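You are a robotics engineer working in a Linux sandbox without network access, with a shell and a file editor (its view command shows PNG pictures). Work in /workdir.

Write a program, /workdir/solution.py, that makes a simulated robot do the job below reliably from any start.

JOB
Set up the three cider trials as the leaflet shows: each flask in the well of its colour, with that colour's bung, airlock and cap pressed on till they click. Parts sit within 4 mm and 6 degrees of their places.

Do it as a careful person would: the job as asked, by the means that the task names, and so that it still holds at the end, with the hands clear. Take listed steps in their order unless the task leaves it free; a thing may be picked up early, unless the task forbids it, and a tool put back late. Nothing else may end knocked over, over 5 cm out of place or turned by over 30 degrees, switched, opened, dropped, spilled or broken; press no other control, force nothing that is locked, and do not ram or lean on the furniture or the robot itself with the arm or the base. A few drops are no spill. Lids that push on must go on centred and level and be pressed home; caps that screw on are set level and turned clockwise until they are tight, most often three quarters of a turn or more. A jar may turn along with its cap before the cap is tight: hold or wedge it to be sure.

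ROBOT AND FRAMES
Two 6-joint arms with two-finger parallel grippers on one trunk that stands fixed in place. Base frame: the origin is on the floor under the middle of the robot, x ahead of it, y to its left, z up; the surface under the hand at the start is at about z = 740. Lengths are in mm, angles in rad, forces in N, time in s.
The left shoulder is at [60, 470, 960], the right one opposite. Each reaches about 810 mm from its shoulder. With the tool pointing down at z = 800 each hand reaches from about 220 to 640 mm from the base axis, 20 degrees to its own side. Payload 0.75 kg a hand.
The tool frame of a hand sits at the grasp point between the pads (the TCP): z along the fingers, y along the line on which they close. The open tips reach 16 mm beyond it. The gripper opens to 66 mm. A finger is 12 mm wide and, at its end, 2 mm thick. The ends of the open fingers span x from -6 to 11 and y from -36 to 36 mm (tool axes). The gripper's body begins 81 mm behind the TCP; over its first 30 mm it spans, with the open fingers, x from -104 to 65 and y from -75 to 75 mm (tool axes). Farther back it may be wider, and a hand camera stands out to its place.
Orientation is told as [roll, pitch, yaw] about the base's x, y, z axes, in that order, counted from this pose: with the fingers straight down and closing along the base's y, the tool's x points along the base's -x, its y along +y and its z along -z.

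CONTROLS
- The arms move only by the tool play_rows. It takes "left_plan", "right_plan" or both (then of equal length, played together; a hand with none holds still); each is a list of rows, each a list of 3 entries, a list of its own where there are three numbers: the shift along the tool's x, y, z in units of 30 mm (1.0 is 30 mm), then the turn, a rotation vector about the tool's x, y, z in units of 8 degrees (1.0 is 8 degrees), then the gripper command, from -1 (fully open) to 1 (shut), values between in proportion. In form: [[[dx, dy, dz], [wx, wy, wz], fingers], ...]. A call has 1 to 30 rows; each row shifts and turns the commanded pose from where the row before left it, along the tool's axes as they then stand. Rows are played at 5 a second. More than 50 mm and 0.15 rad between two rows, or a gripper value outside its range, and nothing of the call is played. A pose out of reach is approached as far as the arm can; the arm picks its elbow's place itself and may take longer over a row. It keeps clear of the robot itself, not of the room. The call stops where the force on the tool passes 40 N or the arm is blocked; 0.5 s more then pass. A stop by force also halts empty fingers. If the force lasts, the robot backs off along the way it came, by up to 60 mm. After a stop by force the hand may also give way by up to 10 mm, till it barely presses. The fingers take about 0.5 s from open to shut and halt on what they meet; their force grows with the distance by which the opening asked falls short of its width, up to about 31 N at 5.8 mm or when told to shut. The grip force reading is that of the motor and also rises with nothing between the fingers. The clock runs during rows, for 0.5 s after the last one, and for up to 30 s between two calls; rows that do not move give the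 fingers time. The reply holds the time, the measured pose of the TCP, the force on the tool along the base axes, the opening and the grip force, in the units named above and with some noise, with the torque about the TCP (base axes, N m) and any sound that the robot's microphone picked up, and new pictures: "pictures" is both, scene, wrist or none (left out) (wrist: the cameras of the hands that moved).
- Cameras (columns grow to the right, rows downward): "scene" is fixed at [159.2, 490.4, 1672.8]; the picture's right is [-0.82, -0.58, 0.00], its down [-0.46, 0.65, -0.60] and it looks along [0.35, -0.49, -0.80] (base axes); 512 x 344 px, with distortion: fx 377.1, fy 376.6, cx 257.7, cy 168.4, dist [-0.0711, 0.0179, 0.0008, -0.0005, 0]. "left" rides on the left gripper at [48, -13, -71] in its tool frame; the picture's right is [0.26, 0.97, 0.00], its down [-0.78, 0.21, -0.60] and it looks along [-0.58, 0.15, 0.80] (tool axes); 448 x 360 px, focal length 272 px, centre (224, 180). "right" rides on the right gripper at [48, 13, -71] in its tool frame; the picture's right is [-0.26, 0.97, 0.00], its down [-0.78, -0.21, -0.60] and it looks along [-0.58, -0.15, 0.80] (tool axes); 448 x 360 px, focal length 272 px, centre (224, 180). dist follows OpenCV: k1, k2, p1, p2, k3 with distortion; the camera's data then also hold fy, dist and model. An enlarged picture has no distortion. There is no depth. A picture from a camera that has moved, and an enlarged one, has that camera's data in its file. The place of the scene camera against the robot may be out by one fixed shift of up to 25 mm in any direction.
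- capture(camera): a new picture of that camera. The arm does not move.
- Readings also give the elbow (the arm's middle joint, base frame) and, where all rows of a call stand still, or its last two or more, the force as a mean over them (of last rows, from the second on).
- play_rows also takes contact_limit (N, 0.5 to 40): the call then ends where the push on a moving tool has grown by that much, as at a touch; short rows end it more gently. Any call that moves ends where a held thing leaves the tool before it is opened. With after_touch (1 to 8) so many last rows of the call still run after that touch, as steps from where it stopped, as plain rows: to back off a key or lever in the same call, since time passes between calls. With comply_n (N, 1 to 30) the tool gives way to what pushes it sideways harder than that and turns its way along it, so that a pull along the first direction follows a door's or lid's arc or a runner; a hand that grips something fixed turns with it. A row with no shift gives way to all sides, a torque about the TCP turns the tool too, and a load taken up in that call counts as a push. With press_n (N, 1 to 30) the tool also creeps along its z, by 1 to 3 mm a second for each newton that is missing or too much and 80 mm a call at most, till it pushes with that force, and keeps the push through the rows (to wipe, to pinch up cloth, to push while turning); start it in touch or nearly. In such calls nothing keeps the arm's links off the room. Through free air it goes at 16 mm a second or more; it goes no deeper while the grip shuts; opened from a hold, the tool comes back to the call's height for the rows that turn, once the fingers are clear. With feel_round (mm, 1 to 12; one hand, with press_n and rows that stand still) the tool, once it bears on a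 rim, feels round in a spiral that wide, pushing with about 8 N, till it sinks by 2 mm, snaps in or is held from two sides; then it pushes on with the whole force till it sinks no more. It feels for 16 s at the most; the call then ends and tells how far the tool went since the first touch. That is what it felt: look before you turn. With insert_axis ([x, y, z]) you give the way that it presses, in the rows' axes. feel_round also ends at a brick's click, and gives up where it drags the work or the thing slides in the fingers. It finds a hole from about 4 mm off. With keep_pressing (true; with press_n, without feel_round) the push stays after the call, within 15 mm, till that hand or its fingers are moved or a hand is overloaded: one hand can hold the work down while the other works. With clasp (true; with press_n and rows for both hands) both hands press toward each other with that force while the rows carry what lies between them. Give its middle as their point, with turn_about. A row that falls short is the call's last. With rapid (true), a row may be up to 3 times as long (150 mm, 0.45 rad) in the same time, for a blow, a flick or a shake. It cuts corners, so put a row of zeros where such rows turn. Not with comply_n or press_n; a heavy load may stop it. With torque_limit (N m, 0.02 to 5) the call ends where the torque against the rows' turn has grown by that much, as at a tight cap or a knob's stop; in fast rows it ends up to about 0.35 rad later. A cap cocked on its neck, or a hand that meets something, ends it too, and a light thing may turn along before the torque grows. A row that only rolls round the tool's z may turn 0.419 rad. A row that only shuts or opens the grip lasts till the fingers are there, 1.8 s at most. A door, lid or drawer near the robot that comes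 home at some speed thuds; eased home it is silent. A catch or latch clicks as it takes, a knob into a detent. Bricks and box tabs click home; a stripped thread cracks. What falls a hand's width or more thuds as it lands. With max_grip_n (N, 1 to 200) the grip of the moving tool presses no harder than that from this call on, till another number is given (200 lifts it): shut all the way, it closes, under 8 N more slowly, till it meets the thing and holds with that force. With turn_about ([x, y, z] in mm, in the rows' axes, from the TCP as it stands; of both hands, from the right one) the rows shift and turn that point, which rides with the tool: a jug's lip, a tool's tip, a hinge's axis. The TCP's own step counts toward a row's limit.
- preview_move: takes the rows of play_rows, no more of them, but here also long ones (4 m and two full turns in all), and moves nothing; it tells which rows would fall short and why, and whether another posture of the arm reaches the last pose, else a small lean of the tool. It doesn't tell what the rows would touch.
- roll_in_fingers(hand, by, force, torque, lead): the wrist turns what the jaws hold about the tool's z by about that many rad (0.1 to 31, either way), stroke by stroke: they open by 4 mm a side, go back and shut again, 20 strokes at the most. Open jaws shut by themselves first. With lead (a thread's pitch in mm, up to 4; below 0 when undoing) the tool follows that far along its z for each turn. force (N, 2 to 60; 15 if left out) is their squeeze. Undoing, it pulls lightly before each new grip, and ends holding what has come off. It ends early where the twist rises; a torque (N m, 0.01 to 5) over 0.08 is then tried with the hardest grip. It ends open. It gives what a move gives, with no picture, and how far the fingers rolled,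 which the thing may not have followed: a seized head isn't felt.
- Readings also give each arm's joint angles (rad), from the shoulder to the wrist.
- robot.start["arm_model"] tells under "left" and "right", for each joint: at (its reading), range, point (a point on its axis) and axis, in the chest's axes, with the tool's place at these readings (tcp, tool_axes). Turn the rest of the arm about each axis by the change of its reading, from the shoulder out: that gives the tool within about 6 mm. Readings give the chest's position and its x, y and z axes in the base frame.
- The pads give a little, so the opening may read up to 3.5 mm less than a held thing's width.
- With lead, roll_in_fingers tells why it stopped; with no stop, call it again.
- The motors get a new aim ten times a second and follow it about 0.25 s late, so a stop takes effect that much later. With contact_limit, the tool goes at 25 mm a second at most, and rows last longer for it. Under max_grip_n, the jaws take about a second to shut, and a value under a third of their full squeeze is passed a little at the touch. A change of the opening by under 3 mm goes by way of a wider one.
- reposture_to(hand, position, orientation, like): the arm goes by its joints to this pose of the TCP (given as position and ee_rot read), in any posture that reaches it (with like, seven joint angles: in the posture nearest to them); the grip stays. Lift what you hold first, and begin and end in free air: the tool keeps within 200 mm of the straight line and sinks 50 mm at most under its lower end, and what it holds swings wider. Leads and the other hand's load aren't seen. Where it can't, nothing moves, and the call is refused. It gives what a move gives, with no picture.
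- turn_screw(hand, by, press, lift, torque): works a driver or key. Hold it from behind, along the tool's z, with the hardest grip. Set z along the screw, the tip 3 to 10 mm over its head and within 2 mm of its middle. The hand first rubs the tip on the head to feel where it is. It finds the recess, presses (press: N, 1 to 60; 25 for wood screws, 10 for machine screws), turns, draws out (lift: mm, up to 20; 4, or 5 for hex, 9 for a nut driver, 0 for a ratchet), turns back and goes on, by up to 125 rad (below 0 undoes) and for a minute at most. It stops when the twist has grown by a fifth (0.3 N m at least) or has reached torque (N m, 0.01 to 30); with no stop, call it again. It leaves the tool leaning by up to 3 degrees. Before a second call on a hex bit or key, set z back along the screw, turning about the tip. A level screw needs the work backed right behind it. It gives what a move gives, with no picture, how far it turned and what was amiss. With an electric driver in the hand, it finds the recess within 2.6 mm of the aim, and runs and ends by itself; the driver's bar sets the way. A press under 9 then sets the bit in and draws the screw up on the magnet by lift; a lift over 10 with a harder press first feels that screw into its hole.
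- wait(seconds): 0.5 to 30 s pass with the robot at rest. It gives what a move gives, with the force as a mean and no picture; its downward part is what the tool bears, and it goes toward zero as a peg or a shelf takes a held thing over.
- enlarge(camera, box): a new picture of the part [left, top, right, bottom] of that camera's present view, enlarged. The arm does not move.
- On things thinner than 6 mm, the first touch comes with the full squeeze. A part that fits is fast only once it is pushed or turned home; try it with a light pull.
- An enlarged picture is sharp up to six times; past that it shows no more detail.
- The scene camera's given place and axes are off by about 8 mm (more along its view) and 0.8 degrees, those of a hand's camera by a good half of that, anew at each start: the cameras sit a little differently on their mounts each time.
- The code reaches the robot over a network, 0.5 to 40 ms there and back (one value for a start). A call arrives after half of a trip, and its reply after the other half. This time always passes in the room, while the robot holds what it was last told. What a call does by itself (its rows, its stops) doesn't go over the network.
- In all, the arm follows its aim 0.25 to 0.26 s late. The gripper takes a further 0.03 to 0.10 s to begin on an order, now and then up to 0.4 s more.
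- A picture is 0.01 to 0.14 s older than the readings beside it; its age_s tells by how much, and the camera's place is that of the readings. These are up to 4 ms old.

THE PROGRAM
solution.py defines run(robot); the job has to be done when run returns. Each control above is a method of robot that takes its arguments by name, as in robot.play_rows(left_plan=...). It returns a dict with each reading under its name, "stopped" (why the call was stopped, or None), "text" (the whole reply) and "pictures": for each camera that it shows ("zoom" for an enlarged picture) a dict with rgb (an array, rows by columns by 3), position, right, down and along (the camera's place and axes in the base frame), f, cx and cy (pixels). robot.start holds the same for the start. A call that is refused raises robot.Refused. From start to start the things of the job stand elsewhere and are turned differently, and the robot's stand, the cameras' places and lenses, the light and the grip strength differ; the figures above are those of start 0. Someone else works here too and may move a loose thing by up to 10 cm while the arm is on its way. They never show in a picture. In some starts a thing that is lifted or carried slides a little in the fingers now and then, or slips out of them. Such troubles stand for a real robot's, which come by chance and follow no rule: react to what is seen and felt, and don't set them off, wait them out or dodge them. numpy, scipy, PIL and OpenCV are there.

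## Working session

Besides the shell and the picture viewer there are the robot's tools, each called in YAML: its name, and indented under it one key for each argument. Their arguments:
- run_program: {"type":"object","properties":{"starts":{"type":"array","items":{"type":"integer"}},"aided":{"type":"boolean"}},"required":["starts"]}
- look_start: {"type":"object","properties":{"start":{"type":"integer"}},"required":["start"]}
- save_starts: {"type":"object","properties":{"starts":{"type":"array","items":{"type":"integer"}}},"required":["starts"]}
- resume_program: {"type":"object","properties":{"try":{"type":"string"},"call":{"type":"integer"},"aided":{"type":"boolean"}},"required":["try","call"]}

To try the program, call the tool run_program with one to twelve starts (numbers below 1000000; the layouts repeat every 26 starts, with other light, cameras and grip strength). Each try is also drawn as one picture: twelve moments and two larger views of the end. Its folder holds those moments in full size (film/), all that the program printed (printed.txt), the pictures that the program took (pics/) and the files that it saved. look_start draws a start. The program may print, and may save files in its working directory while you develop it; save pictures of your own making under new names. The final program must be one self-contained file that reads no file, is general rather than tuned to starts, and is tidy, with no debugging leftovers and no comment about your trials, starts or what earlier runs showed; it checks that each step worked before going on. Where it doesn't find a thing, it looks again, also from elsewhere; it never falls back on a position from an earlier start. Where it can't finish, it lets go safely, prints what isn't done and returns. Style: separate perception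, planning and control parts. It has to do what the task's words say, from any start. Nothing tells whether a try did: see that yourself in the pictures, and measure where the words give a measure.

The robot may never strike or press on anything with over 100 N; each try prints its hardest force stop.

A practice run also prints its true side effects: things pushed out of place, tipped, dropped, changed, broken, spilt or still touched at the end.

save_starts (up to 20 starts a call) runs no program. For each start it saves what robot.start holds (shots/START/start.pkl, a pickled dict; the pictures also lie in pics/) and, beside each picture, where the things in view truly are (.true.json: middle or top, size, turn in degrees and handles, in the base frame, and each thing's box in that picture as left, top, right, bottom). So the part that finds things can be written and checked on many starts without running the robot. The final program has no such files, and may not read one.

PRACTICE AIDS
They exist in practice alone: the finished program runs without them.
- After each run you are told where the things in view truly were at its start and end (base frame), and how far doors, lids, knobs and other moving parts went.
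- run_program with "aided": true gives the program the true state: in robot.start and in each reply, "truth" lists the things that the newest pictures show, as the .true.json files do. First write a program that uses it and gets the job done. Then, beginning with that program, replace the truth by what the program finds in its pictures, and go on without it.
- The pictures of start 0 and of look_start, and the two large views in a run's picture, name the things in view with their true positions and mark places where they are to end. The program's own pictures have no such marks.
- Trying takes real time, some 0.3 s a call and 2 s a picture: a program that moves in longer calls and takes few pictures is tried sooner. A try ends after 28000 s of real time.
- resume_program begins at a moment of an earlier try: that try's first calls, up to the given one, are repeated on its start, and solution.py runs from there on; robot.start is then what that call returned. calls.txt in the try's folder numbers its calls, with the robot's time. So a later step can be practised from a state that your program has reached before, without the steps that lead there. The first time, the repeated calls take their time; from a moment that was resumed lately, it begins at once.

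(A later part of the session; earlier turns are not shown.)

```bash
cd /workdir && cat src/f_skills.py
```

```text
class Skills:
    """What the hands can do: go somewhere, look, search, take a thing, set it down, press it home."""

    PUSHES = {"flask": (0, 0, 0, 0, 7), "part": (0, 0, 2, 4, 7, 10, 13, 16, 20, 24)}
    MOUTH_TOLERANCE = np.array([1.1, 1.1, 2.5])

    def __init__(self, robot):
        self.world = World(robot.start)
        self.robot = Robot(robot, self.world)
        self.planner = Planner(self.world)
        self.arms = self.robot.arms

    # ---- moving

    def go(self, hand, q):
        """Takes an arm to a posture on a free path; the other arm gives way if it must."""
        path = None if self.planner.in_the_way(hand, q) else self.planner.route(hand, q)
        if path is None:
            self.park(other(hand))
            path = self.planner.route(hand, q)
        self.travel(hand, path)

    def park(self, hand):
        """Takes an arm out of the way; if the other one bars that, the other one goes first."""
        parking = self.planner.parking(hand)
        if np.abs(self.arms[hand].q - parking).max() > 0.15:
            path = self.planner.route(hand, parking)
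            if path is None:
                self.travel(other(hand), self.planner.route(other(hand), self.planner.parking(other(hand))))
            self.travel(hand, path or self.planner.route(hand, parking))

    def travel(self, hand, path):
        if path is None:
            raise Setback(f"the {hand} hand has no free path")
        self.arms[hand].travel(path)

    # ---- looking

    def look_closely(self, hand, things, margin=9):
        """Takes a picture that is enlarged around the things; tells which of them were seen."""
        marks = np.vstack([transform(self.world.pose(thing), mark) for thing in things for mark in thing.shape.marks])
        window = self.planner.window(hand, (marks[:, None] + box(*[(-margin, margin)] * 3)).reshape(-1, 3))
        return self.world.observe(self.robot.picture(hand, window), things)

    def look_around(self, hand):
        """Takes a whole picture, and a closer one of each patch that may be a missing thing."""
        picture = self.robot.picture(hand)
        seen = self.world.observe(picture)
        for thing in [thing for thing in seen if not thing.place and thing.kind in STACK]:
            for hint in self.world.candidates(thing, picture)[:1]:
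                window = self.planner.window(hand, transform(hint.pose, thing.shape.skin * 1.5))
                if window and hint.match > 0.45:
                    seen.update(self.world.observe(self.robot.picture(hand, window), [thing]))
        return seen

    def survey(self):
        """Calibrates the cameras and finds the rack, the leaflet and the loose things."""
        for hand in HANDS:
            self.arms[hand].set_opening(FULL_OPENING)
            self.park(hand)
        search, pictures = Search(self.planner, list(self.world.things.values())), []
        for hand in HANDS:
            for view in filter(None, (search.next_view([hand]) for _ in range(6))):
                self.go(*view)
                pictures.append(self.robot.picture(hand))
            self.world.calibrate_camera([picture for picture in pictures if picture.hand == hand])
        wells = [self.world.things["well", colour] for colour in COLOURS]
        self.world.review(pictures * 2, wells)
        while not all(well.place for well in wells) and (view := search.next_view(HANDS)):
            self.go(*view)
            pictures.append(self.robot.picture(view[0]))
            self.world.observe(pictures[-1], wells)
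        if not self.world.known("well"):
            raise Setback("the rack is nowhere to be seen")
        for view in self.planner.leaflet_views():
            self.go(*view)
            pictures.append(self.robot.picture(view[0]))
        self.world.locate_leaflet(pictures)
        if not self.world.leaflet:
            raise Setback("the leaflet is nowhere to be seen")
        for well in self.world.known("well"):
            well.place = "stack"
        self.world.review(pictures)
        self.search(search)

    def search(self, search):
        """Looks from one new place after another till nothing is missing or nothing is left unseen."""
        while any(not thing.place for thing in search.chances) and (view := search.next_view(HANDS)):
            self.go(*view)
            self.look_around(view[0])

    def find(self, thing):
        """Searches for the thing if it is missing, and for any flask that could be knocked over."""
        for hand in HANDS:
            if self.world.may_be_in_seat(thing):
                self.look_into_seat(hand, thing)
        missing = [t for t in self.world.things.values()
                   if not t.place and (t is thing or t.kind == "flask" and t.may_have_tumbled)]
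        if missing:
            self.search(Search(self.planner, missing))
        if not thing.place:
            raise Setback(f"the {thing} is nowhere to be seen")

    def look_into_seat(self, hand, thing):
        """Looks whether a thing that was dropped has fallen into its seat. A flask is then home."""
        self.park(other(hand))
        self.world.suppose_in_seat(thing)
        there = False
        try:
            if path := self.planner.path_to_view(hand, [thing], elevations=(20, 40), distance=260):
                self.travel(hand, path)
                there = self.look_around(hand)[thing] and self.look_closely(hand, [thing])[thing]
        finally:
            if not there:
                self.world.lost(thing)
        if there and thing.kind == "flask" and norm(self.world.off_seat(thing)) < 5:
            thing.place = "stack"

    # ---- taking

    def approach(self, thing, plan):
        """Looks at the thing with the hand that is to take it, and plans anew from what it sees."""
        checked_by = None
        for _ in range(6):
            self.find(thing)
            transfer = plan(thing) if thing.place == "table" else None
            if not transfer or transfer.take.hand == checked_by:
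                return transfer
            hand, q = transfer.take.hand, transfer.take.q
            if self.planner.in_the_way(hand, q):
                self.park(other(hand))
            if thing.kind == "flask":
                path = self.planner.path_to_view(hand, [thing], q, elevations=(25, 50), distance=230)
            else:
                steepest = 60 if thing.may_have_tumbled else 85
                path = self.planner.path_to_view(hand, [thing], q, elevations=(45, steepest))
            if path:
                self.travel(hand, path)
                seen = self.look_around(hand)[thing]
                if thing.place and not (self.look_closely(hand, [thing])[thing] or seen):
                    self.world.lost(thing)
            checked_by = hand if thing.place else None
        raise Setback(f"the {thing} could not be made out")

    def take(self, thing, stance):
        """Comes down on the thing, grips it and lifts it."""
        hand, arm = stance.hand, self.arms[stance.hand]
        first = self.world.pose(thing)

        def above(height):
            return backed_out(self.world.pose(thing) @ inverse(first) @ stance.tool, height)

        arm.set_opening(stance.opening)
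        self.go(hand, arm.kinematics.solve(above(40)))
        self.make_sure_of(thing, hand, first)
        arm.slide(above(14))
        self.make_sure_of(thing, hand, first)
        arm.settle(above(0), TIP_CENTRE, np.array([2.0, 2.0, 1.8]))
        arm.set_opening(0)
        width = arm.opening
        if not stance.grip.widths[0] - 4.5 < width < stance.grip.widths[1] + 2.5:
            arm.set_opening(stance.opening)
            self.world.lost(thing)
            raise Setback(f"the fingers shut to {width:.0f} mm and not on the {thing}")
        self.world.grasped(thing, hand, stance.grip.square)
        if thing.kind == "flask" and (nearer := self.planner.drawn_in(thing)) is not None:
            arm.slide(nearer)
        arm.rise(45)

    def make_sure_of(self, thing, hand, pose):
        """A last look at a thing that is about to be taken; someone may have moved it."""
        if thing.kind == "flask":
            moved = self.world.has_left(thing, self.robot.picture(hand))
            if moved:
                self.world.lost(thing)
        elif self.world.share_in_sight(thing, hand) > 0.3:
            seen = self.world.observe(self.robot.picture(hand), [thing])[thing]
            moved = seen is False or norm(self.world.pose(thing)[:3, 3] - pose[:3, 3]) > 10
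        else:
            moved = False
        if moved:
            raise Setback(f"the {thing} is not where it was")

    # ---- bringing

    def tool_for(self, thing, pose, height=0.0):
        """The tool's pose that puts a held thing's foot and axis that high over the pose, with the least turn."""
        now = self.world.pose(thing)
        goal = make_pose(pose[:3, 3] + UP * height, shortest_turn(now[:3, 2], pose[:3, 2]) @ now[:3, :3])
        return goal @ inverse(self.world.local_pose(thing))

    def over_seat(self, thing, height):
        return self.tool_for(thing, self.world.seat(thing), height)

    def carry(self, thing, stance, height):
        """Brings a held thing to that height over the stance, and sees how it lies in the fingers."""
        hand = stance.hand
        self.go(hand, self.arms[hand].kinematics.solve(shifted(stance.tool, UP * height)))
        self.world.may_have_slid(thing, 2, 3 * DEG)
        if thing.kind in PARTS and self.world.share_in_sight(thing, hand) > 0.3:
            self.sight_held(hand, [thing])

    def sight_held(self, hand, things):
        """Looks at a held thing, the first one given, and more widely if it has slid."""
        if not self.look_closely(hand, things)[things[0]]:
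            self.world.may_have_slid(things[0], 6, 10 * DEG)
            self.look_closely(hand, things, margin=25)

    def landmarks(self, thing):
        """A held thing, and the part of its stack that shows best where it is to go."""
        support = self.world.support(thing)
        return [thing, self.world.support(support) if support.kind == "airlock" else support]

    def watch(self, thing):
        """Looks at a held thing and its stack from two sides with the other hand's camera."""
        watcher, pair, across = other(thing.place), self.landmarks(thing), None
        for _ in range(2):
            path = self.planner.path_to_view(watcher, pair, across=across, elevations=(10, 40), distance=250)
            if path is None:
                break
            self.travel(watcher, path)
            self.look_around(watcher)
            self.sight_held(watcher, pair)
            eye = self.arms[watcher].model.camera()[:3, 3]
            across = turn_z(azimuth_of(self.world.mark_centre(thing) - eye))[:, 0]

    def glance(self, thing):
        """One more look by the other hand's camera from where it is."""
        watcher = other(thing.place)
        if self.world.share_in_sight(thing, watcher) > 0.3:
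            self.sight_held(watcher, self.landmarks(thing))

    def line_up(self, thing):
        """Brings a held thing's foot just over the mouth into which it is to go."""
        arm, depth = self.arms[thing.place], SEAT_DEPTH[thing.kind]
        arm.slide(self.over_seat(thing, depth + 16))
        self.watch(thing)
        arm.slide(self.over_seat(thing, depth + 9))
        self.world.may_have_slid(thing, 0.5, 0.5 * DEG)
        self.glance(thing)
        arm.settle(self.over_seat(thing, depth + 4), self.world.local_pose(thing)[:3, 3], self.MOUTH_TOLERANCE)

    def press(self, thing):
        """Lowers a lined-up thing into its seat and bears down, harder and harder; tells whether it is home."""
        arm, depth = self.arms[thing.place], SEAT_DEPTH[thing.kind]
        for push in self.PUSHES["flask" if thing.kind == "flask" else "part"]:
            height = self.world.off_seat(thing)[2]
            if thing.clicked or height > depth - 3.5 and push > 2:
                break
            goal = self.over_seat(thing, max(height - 8, -1))
            if push == 0:
                arm.shift(goal, self.world.local_pose(thing)[:3, 3], push)
            else:
                arm.slide(goal, push)
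        arm.relax()
        if thing.kind == "flask":
            self.world.may_have_slid(thing, 2, DEG)
            self.glance(thing)
            return self.world.off_seat(thing)[2] < 4
        self.world.may_have_shifted(thing.colour)
        return thing.clicked

    def put_home(self, thing, stance):
        """Puts a held thing into its seat and lets go of it there."""
        depth = SEAT_DEPTH[thing.kind]
        self.carry(thing, stance, depth + 30)
        for _ in range(3):
            self.line_up(thing)
            if self.press(thing):
                self.let_go(thing, "stack", stance.opening)
                return self.check_seated(thing, other(stance.hand))
            self.arms[stance.hand].rise(depth + 16 - self.world.off_seat(thing)[2])
            self.world.may_have_slid(thing, 2, 3 * DEG)
        raise Setback(f"the {thing} does not go home")

    def check_seated(self, thing, watcher):
        """Sees that a part has stayed in its seat when the fingers left it."""
        if thing.kind in PARTS and self.world.share_in_sight(thing, watcher) > 0.6:
            if self.look_closely(watcher, [thing])[thing] is False and self.look_around(watcher)[thing] is False:
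                self.world.lost(thing)
                raise Setback(f"the {thing} has not stayed in its place")

    def set_down(self, thing, stance):
        """Leaves a held thing on the table."""
        arm = self.arms[stance.hand]
        self.carry(thing, stance, 40)
        arm.slide(self.tool_for(thing, stance.pose, 10))
        arm.slide(self.tool_for(thing, stance.pose, -2), push=1.5 + GRAVITY * thing.shape.mass)
        arm.relax()
        self.let_go(thing, "table", stance.opening)

    def let_go(self, thing, place, opening):
        arm = self.arms[thing.place]
        self.world.released(thing, place)
        arm.set_opening(opening)
        arm.back_out(45)
        arm.set_opening(FULL_OPENING)
```

```bash
cd /workdir && cat src/e_control.py
```

```text
# ======================================================================================
# Control
# ======================================================================================

class Setback(Exception):
    """A step did not work out; it may be tried again."""


class Arm:
    """Moves one arm. Its aim, the commanded posture, runs ahead of the joints by their sag and friction."""

    OWN_SAG = np.array([0, 3.6, 1.5, 28, 5.9, 0]) * 1e-3
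    LOAD_SAG = np.array([0, 4.7, 6.0, 60, 19, 0]) * 1e-3
    FRICTION = np.array([4.5, 1.3, 3.3, 1.3, 1.5, 4.0]) * 1e-3
    FRICTION_PER_TORQUE = np.array([0, 1.6, 0.7, 0, 0, 0]) * 1e-3

    def __init__(self, robot, hand):
        self.robot, self.world, self.hand = robot, robot.world, hand
        self.model = self.world.arms[hand]
        self.kinematics = self.model.kinematics
        self.aim, self.borne, self.fingers = None, 0.0, -1.0

    @property
    def q(self):
        return self.model.state.q

    @property
    def opening(self):
        return self.model.state.opening

    def read(self, reply):
        q = self.kinematics.solve(read_pose(reply, self.hand))
        rough = self.kinematics.from_reading(reply[f"{self.hand}_joint angles"])
        if not np.abs(q - rough).max() < 0.03:
            q = rough
        if self.aim is None:
            self.aim = self.aim_at_rest(q, self.borne)
        self.model.take(ArmState(q, reply[f"{self.hand}_opening"], self.kinematics.gravity(q, self.borne)))

    # ---- the joints' softness

    def aim_at_rest(self, q, load):
        """The aim that would hold the posture if there were no friction."""
        own = self.kinematics.gravity(q, 0.0)
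        return q - self.OWN_SAG * own - self.LOAD_SAG * (self.kinematics.gravity(q, load) - own)

    def friction(self, q):
        """How far the aim must run ahead of each joint before that moves."""
        return self.FRICTION + self.FRICTION_PER_TORQUE * np.abs(self.kinematics.gravity(q, self.borne))

    def lag(self):
        return self.aim - self.aim_at_rest(self.q, self.borne)

    # ---- rows

    def within_reach(self, postures):
        if np.isnan(postures).any():
            raise Setback(f"the {self.hand} hand cannot reach that far")
        return postures

    def row(self, step=np.eye(4)):
        return [(step[:3, 3] / 30).tolist(), (rotation_vector(step) / (8 * DEG)).round(8).tolist(), self.fingers]

    def rows_through(self, aims):
        poses, rows = self.kinematics.forward(aims), []
        for before, after in zip(poses, poses[1:]):
            step = inverse(before) @ after
            parts = int(max(norm(step[:3, 3]) / 48, norm(rotation_vector(step)) / 0.145)) + 1
            stations = [blend(before, after, share) for share in np.linspace(0, 1, parts + 1)]
            rows += [self.row(inverse(a) @ b) for a, b in zip(stations, stations[1:])]
        return rows + [self.row()]

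    def play(self, aims):
        """Takes the aim through these, and notices if the arm is stopped or a held thing is gone."""
        aims = self.within_reach(np.array([self.aim, *aims]))
        rows = self.rows_through(aims)
        for part in np.array_split(np.arange(len(rows)), -(-len(rows) // 30)):
            reply = self.robot.call("play_rows", **{f"{self.hand}_plan": [rows[i] for i in part]}, pictures="none")
            held = self.world.held_by(self.hand)
            if held and self.opening < 3:
                self.world.lost(held)
                self.borne, self.aim = 0.0, self.aim_at_rest(self.q, 0.0)
                raise Setback(f"the {held} slipped out of the fingers")
            if reply["stopped"]:
                self.aim = self.aim_at_rest(self.q, self.borne)
                raise Setback(f"the {self.hand} hand was stopped: {reply['stopped']}")
        self.aim = aims[-1]

    def set_opening(self, opening):
        self.fingers = float(np.clip(1 - 2 * opening / FULL_OPENING, -1, 1))
        self.play([])

    # ---- moves by the joints

    def aims_for(self, path, lag):
        """The aims that take the joints through the readings, and the lag that they have come to at the end."""
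        aims, path = [], np.array(path)
        for step, friction, aim in zip(np.diff([self.q, *path], axis=0), self.friction(path),
                                       self.aim_at_rest(path, self.borne)):
            lag = np.clip(lag + 6 * step, -friction, friction)
            aims.append(aim + lag)
        return np.array(aims), lag

    def aims_without_turn(self, path, lag, point):
        """Like aims_for, but only a point of the tool keeps to the path, and the commanded axes stay as they are.

        As the joints' lags change, the tool will then truly turn, and the path is bent to allow for that.
        If it would turn by much, the plain aims are the better ones.
        """
        axes, tools = self.kinematics.forward(self.aim)[:3, :3], self.kinematics.forward(np.array(path))
        turn, points = np.zeros(3), tools[:, :3, :3] @ point + tools[:, :3, 3]
        for _ in range(40):
            turned = rotation(turn) @ tools[:, :3, :3]
            aims, last_lag = self.aims_for(self.kinematics.solve(make_pose(points - turned @ point, turned)), lag)
            _, wrists, _, aimed = self.kinematics.links(self.within_reach(aims))
            turn += 0.1 * rotation_vector(axes @ aimed[-1, :3, :3].T)
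        if norm(turn) > 1.5 * DEG:
            return self.aims_for(path, lag)
        return self.kinematics.solve(make_pose(wrists + self.kinematics.hand * axes[:, 2], axes)), last_lag

    def follow(self, path, push=None, point=None):
        """Goes through joint readings: in free air, or in touch and bearing down with the push.

        If only a point of the tool matters, the rows are mere shifts, which repeat far better than turns.
        """
        lag = self.lag()
        self.borne = self.world.load(self.hand) - (push or 0) / GRAVITY
        aims, lag = self.aims_for(path, lag) if point is None else self.aims_without_turn(path, lag, point)
        self.play(aims)
        if push is None:
            # A joint that has just run trails by its friction, any other by no more; the rest is the model's error.
            friction = self.friction(self.q)
            lag = np.where(np.abs(lag) > 0.9 * friction, lag, self.lag().clip(-friction, friction))
            self.aim = self.aim_at_rest(self.q, self.borne) + lag

    def paced(self, start, poses, pace):
        """Joint readings from the start through true poses, at most pace mm apart, eased in and out."""
        readings = self.model.reading_for(np.array(poses), self.world.load(self.hand))
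        corners = np.vstack([start, self.within_reach(readings)])
        effort = np.cumsum([0, *(self.kinematics.efforts(corners, lever=300) + 1e-6)])
        count = int(effort[-1] / pace) + 1
        speed = np.convolve(np.ones(count), np.ones(3 if count > 2 else 1))
        stations = np.cumsum(speed) / speed.sum() * effort[-1]
        return [*np.column_stack([np.interp(stations, effort, joint) for joint in corners.T])]

    def travel(self, legs):
        """Goes along the legs of a path; each is a row of true postures."""
        path, pace = [self.q], 30 if self.world.held_by(self.hand) else 45
        for leg in legs:
            path += self.paced(path[-1], self.kinematics.forward(leg[1:]), pace)
        self.follow(path[1:])

    def slide(self, goal, push=None):
        """Goes straight to a true pose."""
        start = self.model.tool()
        count = int(norm(goal[:3, 3] - start[:3, 3]) / 25) + 1
        poses = [blend(start, goal, (i + 1) / count) for i in range(count)]
        self.follow(self.paced(self.q, poses, pace=12), push)

    def back_out(self, distance):
        """Raises the open hand along its pads."""
        self.get_to(backed_out(self.model.tool(), distance))

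    def rise(self, height):
        self.get_to(shifted(self.model.tool(), UP * height))

    def get_to(self, goal):
        """Slides to a pose, and once more if a push that was left over has used up much of the way."""
        self.slide(goal)
        if norm(goal[:3, 3] - self.model.tool()[:3, 3]) > 12:
            self.slide(goal)

    def relax(self):
        """Stops pushing and stops bearing, and stays where it is."""
        self.borne = 0.0
        self.play([self.aim_at_rest(self.q, 0.0)])

    # ---- fine moves

    def unturned(self, goal, point):
        """The tool with its axes as they are, and with one of its points where the goal has it."""
        tool = self.model.tool()
        return shifted(tool, transform(goal, point) - transform(tool, point))

    def shift(self, goal, point, push):
        """Takes a point of the tool to where the goal has it."""
        self.follow(self.paced(self.q, [self.unturned(goal, point)], pace=12), push, point)

    def run_in(self, goal):
        """The shift to a pose a little above the goal, from which waist, shoulder and elbow all have
        some way to run, the last two in the sense in which they would go on downwards."""
        size = 2.0 if self.borne > 0.2 else 1.0
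        starts = shifted(backed_out(goal, 6 * size), circle(2.2 * size, 0, 24))
        q = self.kinematics.solve(goal)
        strokes = ((q - self.kinematics.solve(starts)) / self.friction(q))[:, :3]
        strokes *= np.sign(q - self.kinematics.solve(shifted(goal, UP)))[:3] * [0, 1, 1] + [1, 0, 0]
        strokes[:, 0] = np.abs(strokes[:, 0])
        return starts[np.nan_to_num(strokes.min(axis=1), nan=-9).argmax(), :3, 3] - goal[:3, 3]

    def settle(self, goal, point, tolerance):
        """Comes down to a true pose till a point of the tool is within the tolerance of its place there.

        Each try takes the same run-in, so that friction holds the joints back alike and the miss can be made good.
        """
        run_in = self.run_in(goal)
        if norm(rotation_vector(goal @ inverse(self.model.tool()))) > 2 * DEG:
            self.slide(shifted(goal, run_in))
        held_up = []
        for allowance in (1, 1, 1, 1.2, 1.5, 2):
            end, path = self.unturned(goal, point), [self.q]
            for share in (1, 1, 0.6, 0.25, 0):
                path += self.paced(path[-1], [shifted(end, share * run_in)], pace=12)
            self.follow(path[1:], point=point)
            miss = transform(goal, point) - transform(self.model.tool(), point)
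            held_up.append(miss[2] < -3)
            if norm(miss / tolerance) < allowance or sum(held_up[-2:]) == 2:
                break
        if norm(miss / tolerance) > 2.5:
            raise Setback(f"the {self.hand} hand does not get where it is sent")


class Robot:
    """The two arms and their cameras; every reply goes into the world model."""

    def __init__(self, robot, world):
        self.robot, self.world = robot, world
        self.arms = {hand: Arm(self, hand) for hand in HANDS}
        self.read(robot.start)

    def read(self, reply):
        for hand, arm in self.arms.items():
            if f"{hand}_position" in reply:
                arm.read(reply)
        if re.search("snap|click", str(reply.get("heard"))):
            self.world.heard_click()

    def call(self, control, **arguments):
        try:
            reply = getattr(self.robot, control)(**arguments)
        except self.robot.Refused as refusal:
            raise Setback(f"{control} was refused: {refusal}") from refusal
        self.read(reply)
        return reply

    def picture(self, hand, window=None):
        """A new picture of a hand's camera, or an enlarged one of a window of its view."""
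        if window is None:
            data = self.call("capture", camera=hand)["pictures"][hand]
        else:
            data = self.call("enlarge", camera=hand, box=window)["pictures"]["zoom"]
        return Picture(hand, data, {name: arm.state for name, arm in self.world.arms.items()})
```

```bash
cd /workdir && sed -n 1,330p src/d_planning.py
```

```text
# ======================================================================================
# Planning
# ======================================================================================

ROBOT_BODY = [Solid(box((-300, 185), (-700, 700), (600, 838)))] + [
    Solid(box((-60, 150), (y - 90, y + 90), (800, 1030))) for y in (-470, 470)]
STRAY_FLASK = Solid(revolved([(140, 0), (140, SHAPES["flask"].height)]))
FINGER_GAP = 7.0
EASY_TORQUE, MOST_TORQUE = 10.8, 11.8
TIP_CENTRE = np.array([np.mean(TIP_X), 0, TIP_Z])


class Room:
    """The table and a set of solids to keep clear of."""

    ENOUGH = 60.0

    def __init__(self, solids):
        self.solids = solids
        self.lows = np.array([solid.corners.min(axis=0) for solid in self.solids])
        self.highs = np.array([solid.corners.max(axis=0) for solid in self.solids])

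    def gap(self, points, enough=ENOUGH):
        """The least distance of the points from the solids, up to what is enough."""
        lows, highs, least = self.lows - enough, self.highs + enough, enough
        for i in np.nonzero(np.all((lows < points.max(axis=0)) & (highs > points.min(axis=0)), axis=1))[0]:
            near = points[np.all((points > lows[i]) & (points < highs[i]), axis=1)]
            least = self.solids[i].distance(near).min(initial=least)
        return least

    def clearance(self, kinematics, q, opening, load=()):
        """How free an arm is; the farther a part is from the fingertips, the more room it asks for."""
        elbow, wrist, _, tool = kinematics.links(q)
        fingers, body = transform(tool, finger_skin(opening)), transform(tool, BODY_SKIN)
        gaps = [self.gap(fingers), fingers[:, 2].min() - TABLE + 8,
                self.gap(body) - 4, body[:, 2].min() - TABLE - 4,
                self.gap(np.linspace((elbow + wrist) / 2, wrist, 6), 2 * self.ENOUGH) - FOREARM_RADIUS - 8]
        if len(load):
            carried = transform(tool, load)
            gaps += [self.gap(carried), carried[:, 2].min() - TABLE]
        return min(gaps)


@dataclass(eq=False)
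class Grip:
    """The tool's pose in a round thing's frame, up to a spin about the thing's axis.

    The fingers come down at least as far apart as the opening, and shut to between the two widths.
    """
    pose: np.ndarray
    widths: tuple
    opening: float
    cost: float = 0.0
    square: bool = True


def grips_on(width, floor, overshoot, tilts, flips=(0,)):
    """Grips square to the axis, whose fingertips end at the floor's height and reach a little past it."""
    grips = []
    for tilt, flip in itertools.product(np.array(tilts) * DEG, flips):
        axes = leaning(0, tilt) @ turn_z(flip * np.pi)
        tip = np.array([overshoot, 0, np.ptp(TIP_X) / 2]) * np.sin(tilt) + UP * floor
        grips.append(Grip(make_pose(tip - axes @ TIP_CENTRE, axes), (width, width), width + 2 * FINGER_GAP))
    return grips


GRIPS = {
    "flask": grips_on(36, 104, 12, range(0, 61, 5)),
    "bung": grips_on(34, 19, 7, range(0, 56, 5)) + grips_on(34, 19.5, 7, (130, 135, 140), flips=(0, 1)),
    "cap": grips_on(39, 3.5, 7, range(0, 56, 5)) + grips_on(39, 6.5, 7, (130, 135, 140), flips=(0, 1)),
    "airlock": grips_on(32, 44, 9, range(10, 91, 5), flips=(0, 1)),
}

# Where else a part can be held: the height of a point on its axis, the tool's tilts from the axis, the angle of
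# the closing line from square to the axis (both in degrees), the width there, and a cost.
HOLDS = {
    "flask": [],
    "bung": [(24, range(0, 66, 5), 0, 34, 0.5), (22, range(70, 151, 10), 0, 34, 4.0),
             (20, range(155, 176, 10), 0, 34, 6.0), (8, range(70, 181, 10), 0, 24.8, 5.0),
             (14.5, range(70, 111, 10), 90, 29, 5.0)],
    "cap": [(10, range(0, 66, 5), 0, 39, 0.5), (8, range(70, 151, 10), 0, 39, 4.0),
            (6, range(155, 176, 10), 0, 39, 6.0), (8, range(70, 111, 10), 90, 16, 5.0)],
    "airlock": [*((height, range(30, 151, 10), 0, 32, 0.5) for height in (39, 49, 60, 70)),
                (21, range(60, 151, 5), 0, 15.6, 1.0), (8, range(60, 121, 10), 0, 7.6, 3.0)],
}


@functools.cache
def makeshift_grips(kind):
    """Grips that only serve to move a part: on any hold, also askew or with one finger close by."""
    skin, grips = np.vstack([solid.surface(3) for solid in SHAPES[kind].body]), []
    for height, tilts, closing, width, cost in HOLDS[kind]:
        for tilt, roll in itertools.product(tilts, range(0, 360, 10)):
            axes = leaning(0, tilt * DEG) @ turn_z(roll * DEG)
            skew = abs(np.arcsin(min(abs(axes[2, 1]), 1)) / DEG - closing)
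            pose = make_pose(UP * height - axes @ (TIP_CENTRE - 4.5 * UP), axes)
            local = transform(inverse(pose), skin)
            between = local[covered(FINGER_END[:, ::2], local[:, ::2], 0.0), 1]
            spare = np.ptp(between) - width
            for gaps in ((6, 6), (2, 8), (8, 2)) if skew < 36 and -2 < spare < 14 else ():
                low, high = between.min() - gaps[0], between.max() + gaps[1]
                price = cost + 0.1 * abs(spare) + (skew / 24) ** 2 + 1.5 * (gaps[0] != gaps[1])
                if high - low < FULL_OPENING and (tilt % 180 or roll == 0):
                    grips.append(Grip(shifted(pose, axes[:, 1] * (low + high) / 2), (width, width + max(spare, 0)),
                                      high - low, price, square=False))
    return grips


@dataclass
class Stance:
    """A hand holding a thing at one place, and how wide it can open there."""
    hand: str
    grip: Grip
    pose: np.ndarray
    tool: np.ndarray
    q: np.ndarray
    opening: float
    cost: float


class Site:
    """A place of a thing, with the best stance there for each hand and grip."""

    GOOD_CLEARANCE = 10.0

    def __init__(self, world, kind, pose, room, grips=None, pressing=False, spins=None, least_clearance=2.0, floor=1.0):
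        self.world, self.room, self.least_clearance, self.floor = world, room, least_clearance, TABLE + floor
        self.grips = GRIPS[kind] if grips is None else grips
        if spins is None:
            spins = np.arange(-150, -29, 3) if is_lying(pose) else np.arange(0, 360, 7.5)
        self.poses = pose @ make_pose(axes=turn_z(np.array(spins) * DEG))
        self.tools = self.poses @ np.reshape([grip.pose for grip in self.grips], (-1, 1, 4, 4))
        self.rise = 45.0 + (WELL_DEPTH if kind == "flask" else 0)
        common = 3.2 * self.tools[..., 2, 1] ** 2 + 0.5 * (1 - self.tools[..., 2, 2] ** 2) * (1 + pressing)
        common += np.array([grip.cost for grip in self.grips])[:, None]
        for mishap in world.mishaps:
            common += 2.0 * np.all(np.abs(self.tools - mishap)[..., 2:] < [0.25, 15], axis=(-1, -2))
        self.postures, self.costs, self.stances = {}, {}, {}
        for hand, arm in world.arms.items():
            q, above = arm.posture(self.tools), arm.posture(backed_out(self.tools, self.rise))
            cost = common + arm.kinematics.strain(q, pressing) + 0.5 * np.abs(q - above).max(axis=-1)
            if kind == "flask":
                torque = arm.kinematics.gravity(q, SHAPES[kind].mass)[..., 1]
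                cost += np.where(pressing & (torque > MOST_TORQUE), np.inf, (torque - EASY_TORQUE).clip(0) ** 2)
            self.postures[hand], self.costs[hand] = q, np.nan_to_num(cost, nan=np.inf, posinf=np.inf)

    def bounds(self, hand):
        return self.costs[hand].min(axis=1)

    def stance(self, hand, index):
        if (hand, index) not in self.stances:
            best = None
            for spin in np.argsort(self.costs[hand][index]):
                if self.costs[hand][index, spin] >= (best.cost if best else np.inf):
                    break
                best = cheapest(best, self.tried(hand, index, spin))
            self.stances[hand, index] = best
        return self.stances[hand, index]

    def tried(self, hand, index, spin):
        arm, grip, tool = self.world.arms[hand], self.grips[index], self.tools[index, spin]
        q = self.postures[hand][index, spin]

        def clearance(opening):
            if transform(tool, finger_skin(opening))[:, 2].min() < self.floor:
                return -np.inf
            least = self.room.clearance(arm.kinematics, q, opening)
            for distance in (20, self.rise) if least > self.least_clearance else ():
                above = arm.kinematics.solve(backed_out(tool, distance))
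                least = min(least, self.room.clearance(arm.kinematics, above, opening))
            return least

        least = clearance(grip.opening)
        if least < self.least_clearance:
            return None
        openings = (opening for opening in (FULL_OPENING, min(grip.opening + 8, FULL_OPENING))
                    if clearance(opening) > min(least, self.GOOD_CLEARANCE) - 0.5)
        cost = self.costs[hand][index, spin] + 2 * (max(self.GOOD_CLEARANCE - least, 0) / 8) ** 2 + max(-least, 0)
        return Stance(hand, grip, self.poses[spin], tool, q, next(openings, grip.opening), cost)


@dataclass
class Transfer:
    """The stances in which one hand takes a thing and, unless it is to go onto the table, puts it home."""
    take: Stance
    bring: Stance = None

    @property
    def cost(self):
        return self.take.cost + (self.bring.cost if self.bring else 0.0)


def cheapest(*options):
    return min(filter(None, options), key=lambda option: option.cost, default=None)


def transfer_bounds(*sites):
    return sorted((bound, hand, index) for hand in HANDS
                  for index, bound in enumerate(sum(site.bounds(hand) for site in sites)))


def best_transfer(*sites, limit=np.inf):
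    """The best hand and grip for one site, or for two one after the other; None if they cost over the limit."""
    best = None
    for bound, hand, index in transfer_bounds(*sites):
        if bound >= limit:
            break
        stances = list(itertools.takewhile(bool, (site.stance(hand, index) for site in sites)))
        if len(stances) == len(sites) and Transfer(*stances).cost < limit:
            best = Transfer(*stances)
            limit = best.cost
    return best


class Roadmap:
    """Finds a short free path for one arm, through raised postures or, if need be, through random ones."""

    MARGIN = 24.0
    HEIGHTS = (870, 930, 990, 1050, 1110)

    def __init__(self, world, hand, room, goal, tight_way):
        self.world, self.room, self.arm, self.tight_way = world, room, world.arms[hand], tight_way
        self.kinematics, self.held, self.load = self.arm.kinematics, world.held_by(hand), world.carried_skin(hand)
        self.nodes, self.legs = [self.kinematics.solve(self.arm.tool()), goal], {}
        self.ends = [(self.kinematics.forward(q)[:3, 3], self.clearance(q)) for q in self.nodes]

    def clearance(self, q):
        return self.room.clearance(self.kinematics, q, self.arm.state.opening, self.load)

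    def is_free(self, q):
        """Near its ends a path may be as tight as they are."""
        position = self.kinematics.forward(q)[:3, 3]
        needs = (gap - 2 + 0.2 * max(norm(position - at) - self.tight_way, 0) for at, gap in self.ends)
        return self.clearance(q) >= min(self.MARGIN, *needs)

    def upright(self, postures):
        """The postures, turned about the tool so that a held flask stands upright."""
        if not self.held or self.held.kind != "flask":
            return postures
        tools, axis = self.kinematics.forward(postures), self.world.local_pose(self.held)[:3, 2]
        for tool in tools:
            tool[:3, :3] = shortest_turn(tool[:3, :3] @ axis, UP) @ tool[:3, :3]
        return self.kinematics.solve(tools)

    def add(self, postures):
        postures = self.upright(np.reshape(postures, (-1, 6)))
        self.nodes += [q for q in postures[self.kinematics.allows(postures)] if self.is_free(q)]

    def raised(self, q):
        """The posture at greater heights, drawn in as far as it must be."""
        tool, inward = self.kinematics.forward(q), -turn_z(q[0])[:, 0] * np.arange(0, 200, 20)[:, None]
        for height in self.HEIGHTS:
            postures = self.arm.posture(shifted(tool, inward + UP * (height - tool[2, 3])))
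            if height > tool[2, 3] + 25:
                yield from postures[np.abs(postures - q).max(axis=1) < 1.3][:1]

    def free_leg(self, a, b):
        """Postures from one to the other by the joints; None if the arm cannot go that way."""
        leg = np.vstack([a, self.upright(np.linspace(a, b, int(self.kinematics.effort(a, b) / 20) + 2)[1:])])
        if self.held and self.held.kind == "flask":
            torques = self.kinematics.gravity(leg, self.held.shape.mass)[:, 1]
            if not (self.kinematics.allows(leg[1:], slack=0.1).all() and np.abs(np.diff(leg, axis=0)).max() < 0.4
                    and torques.max() < max(MOST_TORQUE, torques[0], torques[-1]) + 0.1):
                return None
        return leg if all(map(self.is_free, leg[1:-1])) else None

    def search(self):
        """Tries the shortest path that is left, again and again, till all its legs are free."""
        nodes = np.array(self.nodes)
        lengths = self.kinematics.effort(*np.broadcast_arrays(nodes[:, None], nodes)) + 40
        while True:
            distances, following = dijkstra(lengths.T, indices=1, return_predecessors=True)
            if np.isinf(distances[0]):
                return None
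            node, legs = 0, []
            while node != 1:
                pair = node, following[node]
                if pair not in self.legs:
                    self.legs[pair] = self.free_leg(*nodes[list(pair)])
                if self.legs[pair] is None:
                    lengths[pair] = lengths[pair[::-1]] = np.inf
                    break
                legs.append(self.legs[pair])
                node = pair[1]
            else:
                return legs

    def path(self):
        start, goal = self.nodes
        if np.isnan(self.nodes).any():
            return None
        self.add([q for anchor in (start, (start + goal) / 2, goal) for q in self.raised(anchor)])
        if legs := self.search():
            return legs
        random = np.random.default_rng(0)
        for spread, anchor in itertools.product((0.12, 0.3), (start, (start + goal) / 2, goal)):
            self.add(anchor + random.normal(0, spread, (20, 6)))
        return self.search()


class Planner:
    """Decides, from the world model alone, how things are taken, where they go and how to look."""

    DETOUR_COST, DEAD_END = 3.0, 10.0
    ROLLING_MARGIN = 5.0
    BESIDE_RACK = 430.0  # The table surely reaches this far to either side of the rack's middle.

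    def __init__(self, world):
        self.world, self.random = world, np.random.default_rng(0)

    def room(self, without=(), arm=None):
        """The furniture, the things that no hand holds, and an arm if one is named. Airlocks roll off at a touch."""
        solids = ROBOT_BODY + self.world.furniture() + (self.world.arm_solids(arm) if arm else [])
        for thing in self.world.known():
            if thing not in without and (thing.place not in HANDS or thing.place == arm):
                rolls = thing.kind == "airlock" and thing.place == "table"
                solids += [solid.grown(self.ROLLING_MARGIN * rolls) for solid in self.world.solids_of(thing)]
        for thing in self.world.things.values():
            if thing.kind == "flask" and not thing.place and thing.may_have_tumbled:
                solids.append(STRAY_FLASK.at(make_pose(thing.last_seen)))
            elif self.world.may_be_in_seat(thing):
                solids += [solid.grown(5) for solid in self.world.solids_of(thing, self.world.seat(thing))]
        return Room(solids)

    def later_room(self, thing):
        """The room as it may be when the thing's turn has come, with the stacks built that high."""
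        solids = ROBOT_BODY + self.world.furniture()
        for neighbour in self.world.known("stand", *STACK):
            if neighbour is not thing:
                level = STACK.index(neighbour.kind) if neighbour.kind in STACK else np.inf
```

```bash
cd /workdir && sed -n 330,620p src/d_planning.py
```

```text
                level = STACK.index(neighbour.kind) if neighbour.kind in STACK else np.inf
                if level <= STACK.index(thing.kind):
                    solids += self.world.solids_of(neighbour, self.world.seat(neighbour))
                if level >= STACK.index(thing.kind) and neighbour.place == "table":
                    solids += self.world.solids_of(neighbour)
        return Room(solids)

    # ---- taking things to their places

    def site_of(self, thing, room, **options):
        return Site(self.world, thing.kind, self.world.pose(thing), room, **options)

    def seat_site(self, thing, room):
        return Site(self.world, thing.kind, self.world.seat(thing), room, pressing=True)

    def direct_transfer(self, thing, room):
        """The best way straight to the seat, and whether it is so good that none by the table can be better."""
        seat = self.seat_site(thing, room)
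        direct, ideal = best_transfer(self.site_of(thing, room), seat), best_transfer(seat)
        return direct, not ideal or bool(direct) and direct.cost < ideal.cost + self.DETOUR_COST

    def pick_up(self, thing):
        """The easiest way to take a thing, whatever the grip; or None."""
        room = self.room(without=[thing])
        plain = best_transfer(self.site_of(thing, room, grips=[
            grip for grip in GRIPS[thing.kind] if thing.kind != "airlock" or abs(grip.pose[2, 2]) < 0.7]))
        if plain and plain.cost < 1.5:
            return plain
        site = self.site_of(thing, room, grips=makeshift_grips(thing.kind), least_clearance=-7.0, floor=0.0)
        return best_transfer(site, limit=plain.cost if plain else np.inf) or plain

    def next_transfer(self, thing):
        """The thing's way to its seat, or the first part of a better one by a spot on the table."""
        direct, good = self.direct_transfer(thing, self.room(without=[thing]))
        if good:
            return direct
        first = self.pick_up(thing)
        if first and direct:
            limit = direct.cost - first.cost - 2
            return first if self.best_spot(thing, first.take.hand, first.take.grip, limit) else direct
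        return first

    def next_to_move(self, parts):
        """The easiest to take of those parts that would be awkward later, and of those that crowd them."""
        parts = [part for part in parts if part.place == "table" and self.world.things["well", part.colour].place]

        @functools.cache
        def cost(part):
            transfer = self.pick_up(part)
            return transfer.cost if transfer else np.inf

        awkward = [part for part in parts if not self.direct_transfer(part, self.later_room(part))[1]]
        cramped = [transform(self.world.pose(part), part.shape.skin) for part in awkward if cost(part) > 3]
        crowding = [part for part in parts if any(Room(self.world.solids_of(part)).gap(skin) < 25 for skin in cramped)]
        return min(awkward + crowding, key=cost, default=None)

    def free_spots(self, thing, grip, room):
        """Resting poses that suit a grip, in front of the rack and beside it, and how crowded each one is."""
        middle, tilts = self.world.rack_middle(), RESTING_TILTS[thing.kind]
        lean = angle_between(grip.pose[:3, 2], -UP) / DEG
        tilt = next((tilt for tilt in tilts if abs(lean - tilt) < 61), tilts[0])
        azimuths = azimuths_for(tilt, 12)
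        step = 50 if len(azimuths) > 1 else 30
        ys = np.arange(max(middle[1] - self.BESIDE_RACK, -480), min(middle[1] + self.BESIDE_RACK, 480), step)
        for x, y in itertools.product(np.arange(270, middle[0] + 100, step), ys):
            for azimuth in azimuths:
                pose = resting_pose(thing.kind, (x, y), azimuth, tilt=tilt)
                gap = room.gap(transform(pose, thing.shape.skin))
                if gap > 14:
                    yield pose, max(45 - gap, 0) / 20

    def best_spot(self, thing, hand, grip, limit=np.inf):
        """The stance in which to leave a thing on the table for the best way on to its seat; or None."""
        now, later = self.room(without=[thing]), self.later_room(thing)
        seat, options, best = self.seat_site(thing, later), [], None
        for pose, crowding in self.free_spots(thing, grip, Room(now.solids + later.solids)):
            spot = Site(self.world, thing.kind, pose, now, [grip], spins=range(0, 360, 10), floor=-5.0)
            if np.isfinite(spot.bounds(hand)[0]):
                again = Site(self.world, thing.kind, pose, later, spins=[-90] if is_lying(pose) else range(0, 360, 15))
                onward = min(transfer_bounds(again, seat)[0][0], self.DEAD_END)
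                options.append((crowding + spot.bounds(hand)[0] + onward, crowding, spot, again))
        for bound, crowding, spot, again in sorted(options, key=lambda option: option[0])[:80]:
            if bound < limit - (0.3 if best else 0) and (stance := spot.stance(hand, 0)):
                onward = best_transfer(again, seat, limit=self.DEAD_END)
                cost = crowding + stance.cost + (onward.cost if onward else self.DEAD_END)
                if cost < limit:
                    best, limit = stance, cost
        return best

    def put_away(self, thing):
        """The best stance in which to leave a held thing on the table, as it lies in the fingers; or None."""
        width = self.world.arms[thing.place].state.opening + 2
        grip = Grip(inverse(self.world.local_pose(thing)), (width, width), min(width + 2 * FINGER_GAP, FULL_OPENING))
        return self.best_spot(thing, thing.place, grip)

    # ---- paths

    def drawn_in(self, flask):
        """Where a hand must first slide a flask that stands too far out for the shoulder to lift it; or None."""
        arm, room = self.world.arms[flask.place], self.room()
        tool, skin = shifted(arm.tool(), 3 * UP), self.world.carried_skin(flask.place)
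        inward = azimuth_of(arm.kinematics.shoulder - tool[:3, 3])
        for length, turn in itertools.product(range(0, 161, 10), np.array([0, 25, -25, 50, -50]) * DEG):
            way = shifted(tool, np.outer(np.linspace(0.3, 1, 4) * length, turn_z(inward + turn)[:, 0]))
            if arm.kinematics.gravity(arm.kinematics.solve(way[-1]), flask.shape.mass)[1] < MOST_TORQUE - 0.1:
                if length == 0 or all(room.gap(transform(pose, skin)) > 5 for pose in way):
                    return way[-1] if length else None
        return None

    def route(self, hand, goal):
        """The legs of a free path to the goal, or None."""
        room = self.room(arm=other(hand))
        return Roadmap(self.world, hand, room, goal, 0).path() or Roadmap(self.world, hand, room, goal, 70).path()

    def parking(self, hand):
        tool = make_pose([330, 500 * SIDE[hand], 1060], leaning(0, 0))
        return self.world.arms[hand].kinematics.solve(tool)

    def is_clear(self, hand):
        arm = self.world.arms[hand]
        q = arm.kinematics.solve(arm.tool())
        return self.room().clearance(arm.kinematics, q, arm.state.opening, self.world.carried_skin(hand)) > 16

    def in_the_way(self, hand, q, other_arm=None):
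        """Whether the other arm is close to this posture of the hand."""
        other_arm = other_arm or Room(self.world.arm_solids(other(hand)))
        elbow, wrist, _, tool = self.world.arms[hand].kinematics.links(q)
        return min(other_arm.gap(transform(tool, OPEN_HAND_SKIN)),
                   other_arm.gap(np.linspace(elbow, wrist, 8), 100) - FOREARM_RADIUS) < 50

    # ---- looking

    def views_of(self, hand, centre, distance):
        """Poses of the tool with the centre in the camera's view, and the lines of sight."""
        azimuth, tilt, flip, aim, length = (values.ravel() for values in np.meshgrid(
            np.arange(0, 360, 15) * DEG, np.arange(-30, 61, 15) * DEG, (0, np.pi),
            np.array([18, 33, 46]) * DEG, distance * np.array([0.85, 1, 1.3, 1.7, 2.2])))
        axes = turn_z(azimuth) @ turn_y(-tilt) @ FINGERS_DOWN @ turn_z(flip)
        eye = self.world.arms[hand].mount()[:3, 3]
        local = np.column_stack([-np.sin(aim), np.full(len(aim), -eye[1] / 110), np.cos(aim)])
        sight_lines = np.einsum("nij,nj->ni", axes, local) * length[:, None]
        tools = make_pose(centre - sight_lines - axes @ eye, axes)
        reached = np.isfinite(self.world.arms[hand].posture(tools)[:, 0])
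        return tools[reached], sight_lines[reached]

    def leaflet_views(self):
        """High postures over the rack's near side, from which each hand sees what stands behind it from two sides."""
        rack = self.world.rack_middle()
        for hand, slant in itertools.product(HANDS, (25 * DEG, 3 * DEG)):
            arm = self.world.arms[hand]
            tools, sight_lines = self.views_of(hand, rack + [270, 0, 70], 330)
            postures = arm.posture(tools)
            cost = arm.kinematics.strain(postures, False) + np.linalg.norm(sight_lines, axis=1) / 200
            cost += 6 * np.abs(np.arctan2(sight_lines[:, 1], sight_lines[:, 0]) + SIDE[hand] * slant)
            cost += 100 * ((tools[:, 2, 3] < 990) | (np.abs(rack[0] - 45 - tools[:, 0, 3]) > 85))
            if cost.min(initial=100) < 100:
                yield hand, postures[cost.argmin()]

    def rough_shares(self, thing, scene, eyes):
        """About how much of a thing the scene lets one see from each eye."""
        marks = np.vstack(thing.shape.marks)
        probes = transform(self.world.pose(thing), marks[np.linspace(0, len(marks) - 1, 9).astype(int)])
        return 1 - np.mean([np.any([solid.hides(probe, eyes, 0) for solid in scene.solids], axis=0)
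                            for probe in probes], axis=0)

    def path_to_view(self, hand, things, near=None, across=None, elevations=(15, 75), distance=150):
        """A path to a posture from which the hand's camera sees the things, or None: close to the posture
        near, from about the given distance, and if it can, square to the level direction across."""
        world, arm = self.world, self.world.arms[hand]
        centre = np.mean([world.mark_centre(thing) for thing in things], axis=0)
        tools, sight_lines = self.views_of(hand, centre, distance)
        postures, lengths = arm.posture(tools), np.linalg.norm(sight_lines, axis=1)
        elevation = np.arcsin(-sight_lines[:, 2] / lengths) / DEG
        cost = 0.3 * np.abs(postures - (arm.state.q if near is None else near)) @ [2, 2, 2, 1, 1, 0.7]
        cost += 0.3 * arm.kinematics.strain(postures, False) + 0.7 * lengths / distance
        cost += np.maximum(elevations[0] - elevation, elevation - elevations[1]).clip(0) / 8
        if across is not None:
            cost += 5 * (sight_lines @ across / lengths) ** 2

        def with_shares(cost, shares):
            return cost + 5 * np.sum(np.maximum(0.9 - np.array(shares), 0), axis=0)

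        scenes = [world.scene_for(thing, hand) for thing in things]
        hopes = with_shares(cost, [self.rough_shares(*pair, centre - sight_lines) for pair in zip(things, scenes)])
        room, other_arm = self.room(), Room(world.arm_solids(other(hand)))
        free = (i for i in np.argsort(hopes) if not self.in_the_way(hand, postures[i], other_arm)
                and room.clearance(arm.kinematics, postures[i], arm.state.opening) > 18)
        views = []
        for i in itertools.islice(free, 120):
            shares = [world.share_in_sight(thing, hand, tools[i], scene=scene) for thing, scene in zip(things, scenes)]
            if min(shares) > 0.35:
                views.append((with_shares(cost[i], shares), i))
            if len(views) > 20:
                break
        paths = (self.route(hand, postures[i]) for _, i in sorted(views)[:8])
        return next(filter(None, paths), None)

    def window(self, hand, points):
        """The part of the camera's view to enlarge for these points, or None if that gains little."""
        arm = self.world.arms[hand]
        pixels = arm.lens.project(arm.camera(), points).clip(0, arm.lens.size)
        half = max((np.ptp(pixels, axis=0) / arm.lens.size).max(), 1 / 6) * arm.lens.size / 2
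        if half[0] > 0.35 * arm.lens.size[0]:
            return None
        middle = ((pixels.min(axis=0) + pixels.max(axis=0)) / 2).clip(half, arm.lens.size - half)
        return [int(round(value)) for value in (*(middle - half), *(middle + half))]


@dataclass(eq=False)
class View:
    """A posture from which to look at the table, and how well it shows each cell of that."""
    hand: str
    q: np.ndarray
    quality: np.ndarray


class Search:
    """Chooses views of the table by the chance that they show the things that are missing."""

    CELLS = box(np.arange(215, 800, 25), np.arange(-675, 676, 25), (TABLE + 10,))
    LEAST_PROMISE = 0.0012

    def __init__(self, planner, things):
        self.planner, self.world = planner, planner.world
        self.cells, self.chances = self.CELLS.copy(), {}
        for ledge in self.world.ledges():
            self.cells[ledge.distance(self.CELLS - 5 * UP) < 0, 2] = ledge.top + 10
        for thing in things:
            chance = np.ones(len(self.cells))
            if thing.may_have_tumbled:
                chance += 100 * np.exp(-0.5 * (np.linalg.norm(self.cells - thing.last_seen, axis=1) / 90) ** 2)
            self.chances[thing] = np.outer((0, 1) if thing.kind == "flask" else (1, 0.2), chance / chance.sum())
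        self.views = [view for hand in HANDS for view in self.scattered_views(hand)]

    def scattered_views(self, hand):
        """Easy postures high over the hand's side of the table; other ones for each search."""
        arm = self.world.arms[hand]
        x, y, z, turn, tilt = self.planner.random.uniform((230, -30, 1000, -90, -15), (570, 630, 1060, 90, 28),
                                                          (1500, 5)).T
        positions = np.column_stack([x, y * SIDE[hand], z])
        outward = positions - arm.kinematics.shoulder
        tools = make_pose(positions, leaning(np.arctan2(outward[:, 1], outward[:, 0]) + turn * DEG, tilt * DEG))
        postures = arm.posture(tools)
        easy = arm.kinematics.strain(postures, False) < 1.2
        return [View(hand, q, self.quality(hand, tool, [])) for q, tool in zip(postures[easy], tools[easy])]

    def quality(self, hand, tool, solids):
        """How well a small part in each cell would be seen from above, and a flask's label from the side."""
        arm = self.world.arms[hand]
        camera, solids = tool @ arm.mount(), finger_solids(tool, FULL_OPENING) + solids
        eye = camera[:3, 3]

        def sight(points, margin):
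            seen = arm.lens.contains(arm.lens.project(camera, points), 15 + 2.5 * margin)
            for solid in solids:
                seen[seen] = ~solid.hides(eye, points[seen], margin)
            distance = np.linalg.norm(points - eye, axis=1)
            return seen, distance, (eye[2] - points[:, 2]) / distance

        seen, distance, steepness = sight(self.cells, 4)
        for_parts = seen * np.clip((620 - distance) / 200, 0, 1) * (steepness > 0.55)
        seen, distance, steepness = sight(self.cells + 45 * UP, 9)
        for_flasks = seen * np.clip((750 - distance) / 250, 0, 1) * np.clip((0.82 - steepness) / 0.1, 0, 1)
        return np.array([for_parts, for_flasks])

    def next_view(self, hands):
        """The hand and the posture that promise most, or None when little is left to see."""
        missing = [chance for thing, chance in self.chances.items() if not thing.place]
        chance, room, best = np.mean(missing, axis=0), self.planner.room(), None
        opaque = self.world.furniture() + [solid for t in self.world.known() for solid in self.world.solids_of(t)]

        def promise(view):
            travel = np.abs(view.q - self.world.arms[view.hand].state.q).sum()
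            return (chance * view.quality).sum() / (1 + 0.12 * travel)

        # A view can only get worse by what stands in the room, so only the most hopeful need a closer check.
        for view in sorted((view for view in self.views if view.hand in hands), key=promise, reverse=True):
            if promise(view) <= (promise(best) if best else self.LEAST_PROMISE):
                break
            kinematics = self.world.arms[view.hand].kinematics
            free = room.clearance(kinematics, view.q, FULL_OPENING) > 25
            view.quality = free * self.quality(view.hand, kinematics.forward(view.q), opaque)
            if promise(view) > (promise(best) if best else self.LEAST_PROMISE):
                best = view
        if best is None:
            return None
        self.views.remove(best)
        for chance in self.chances.values():
            chance *= 1 - 0.75 * best.quality
        return best.hand, best.q
```

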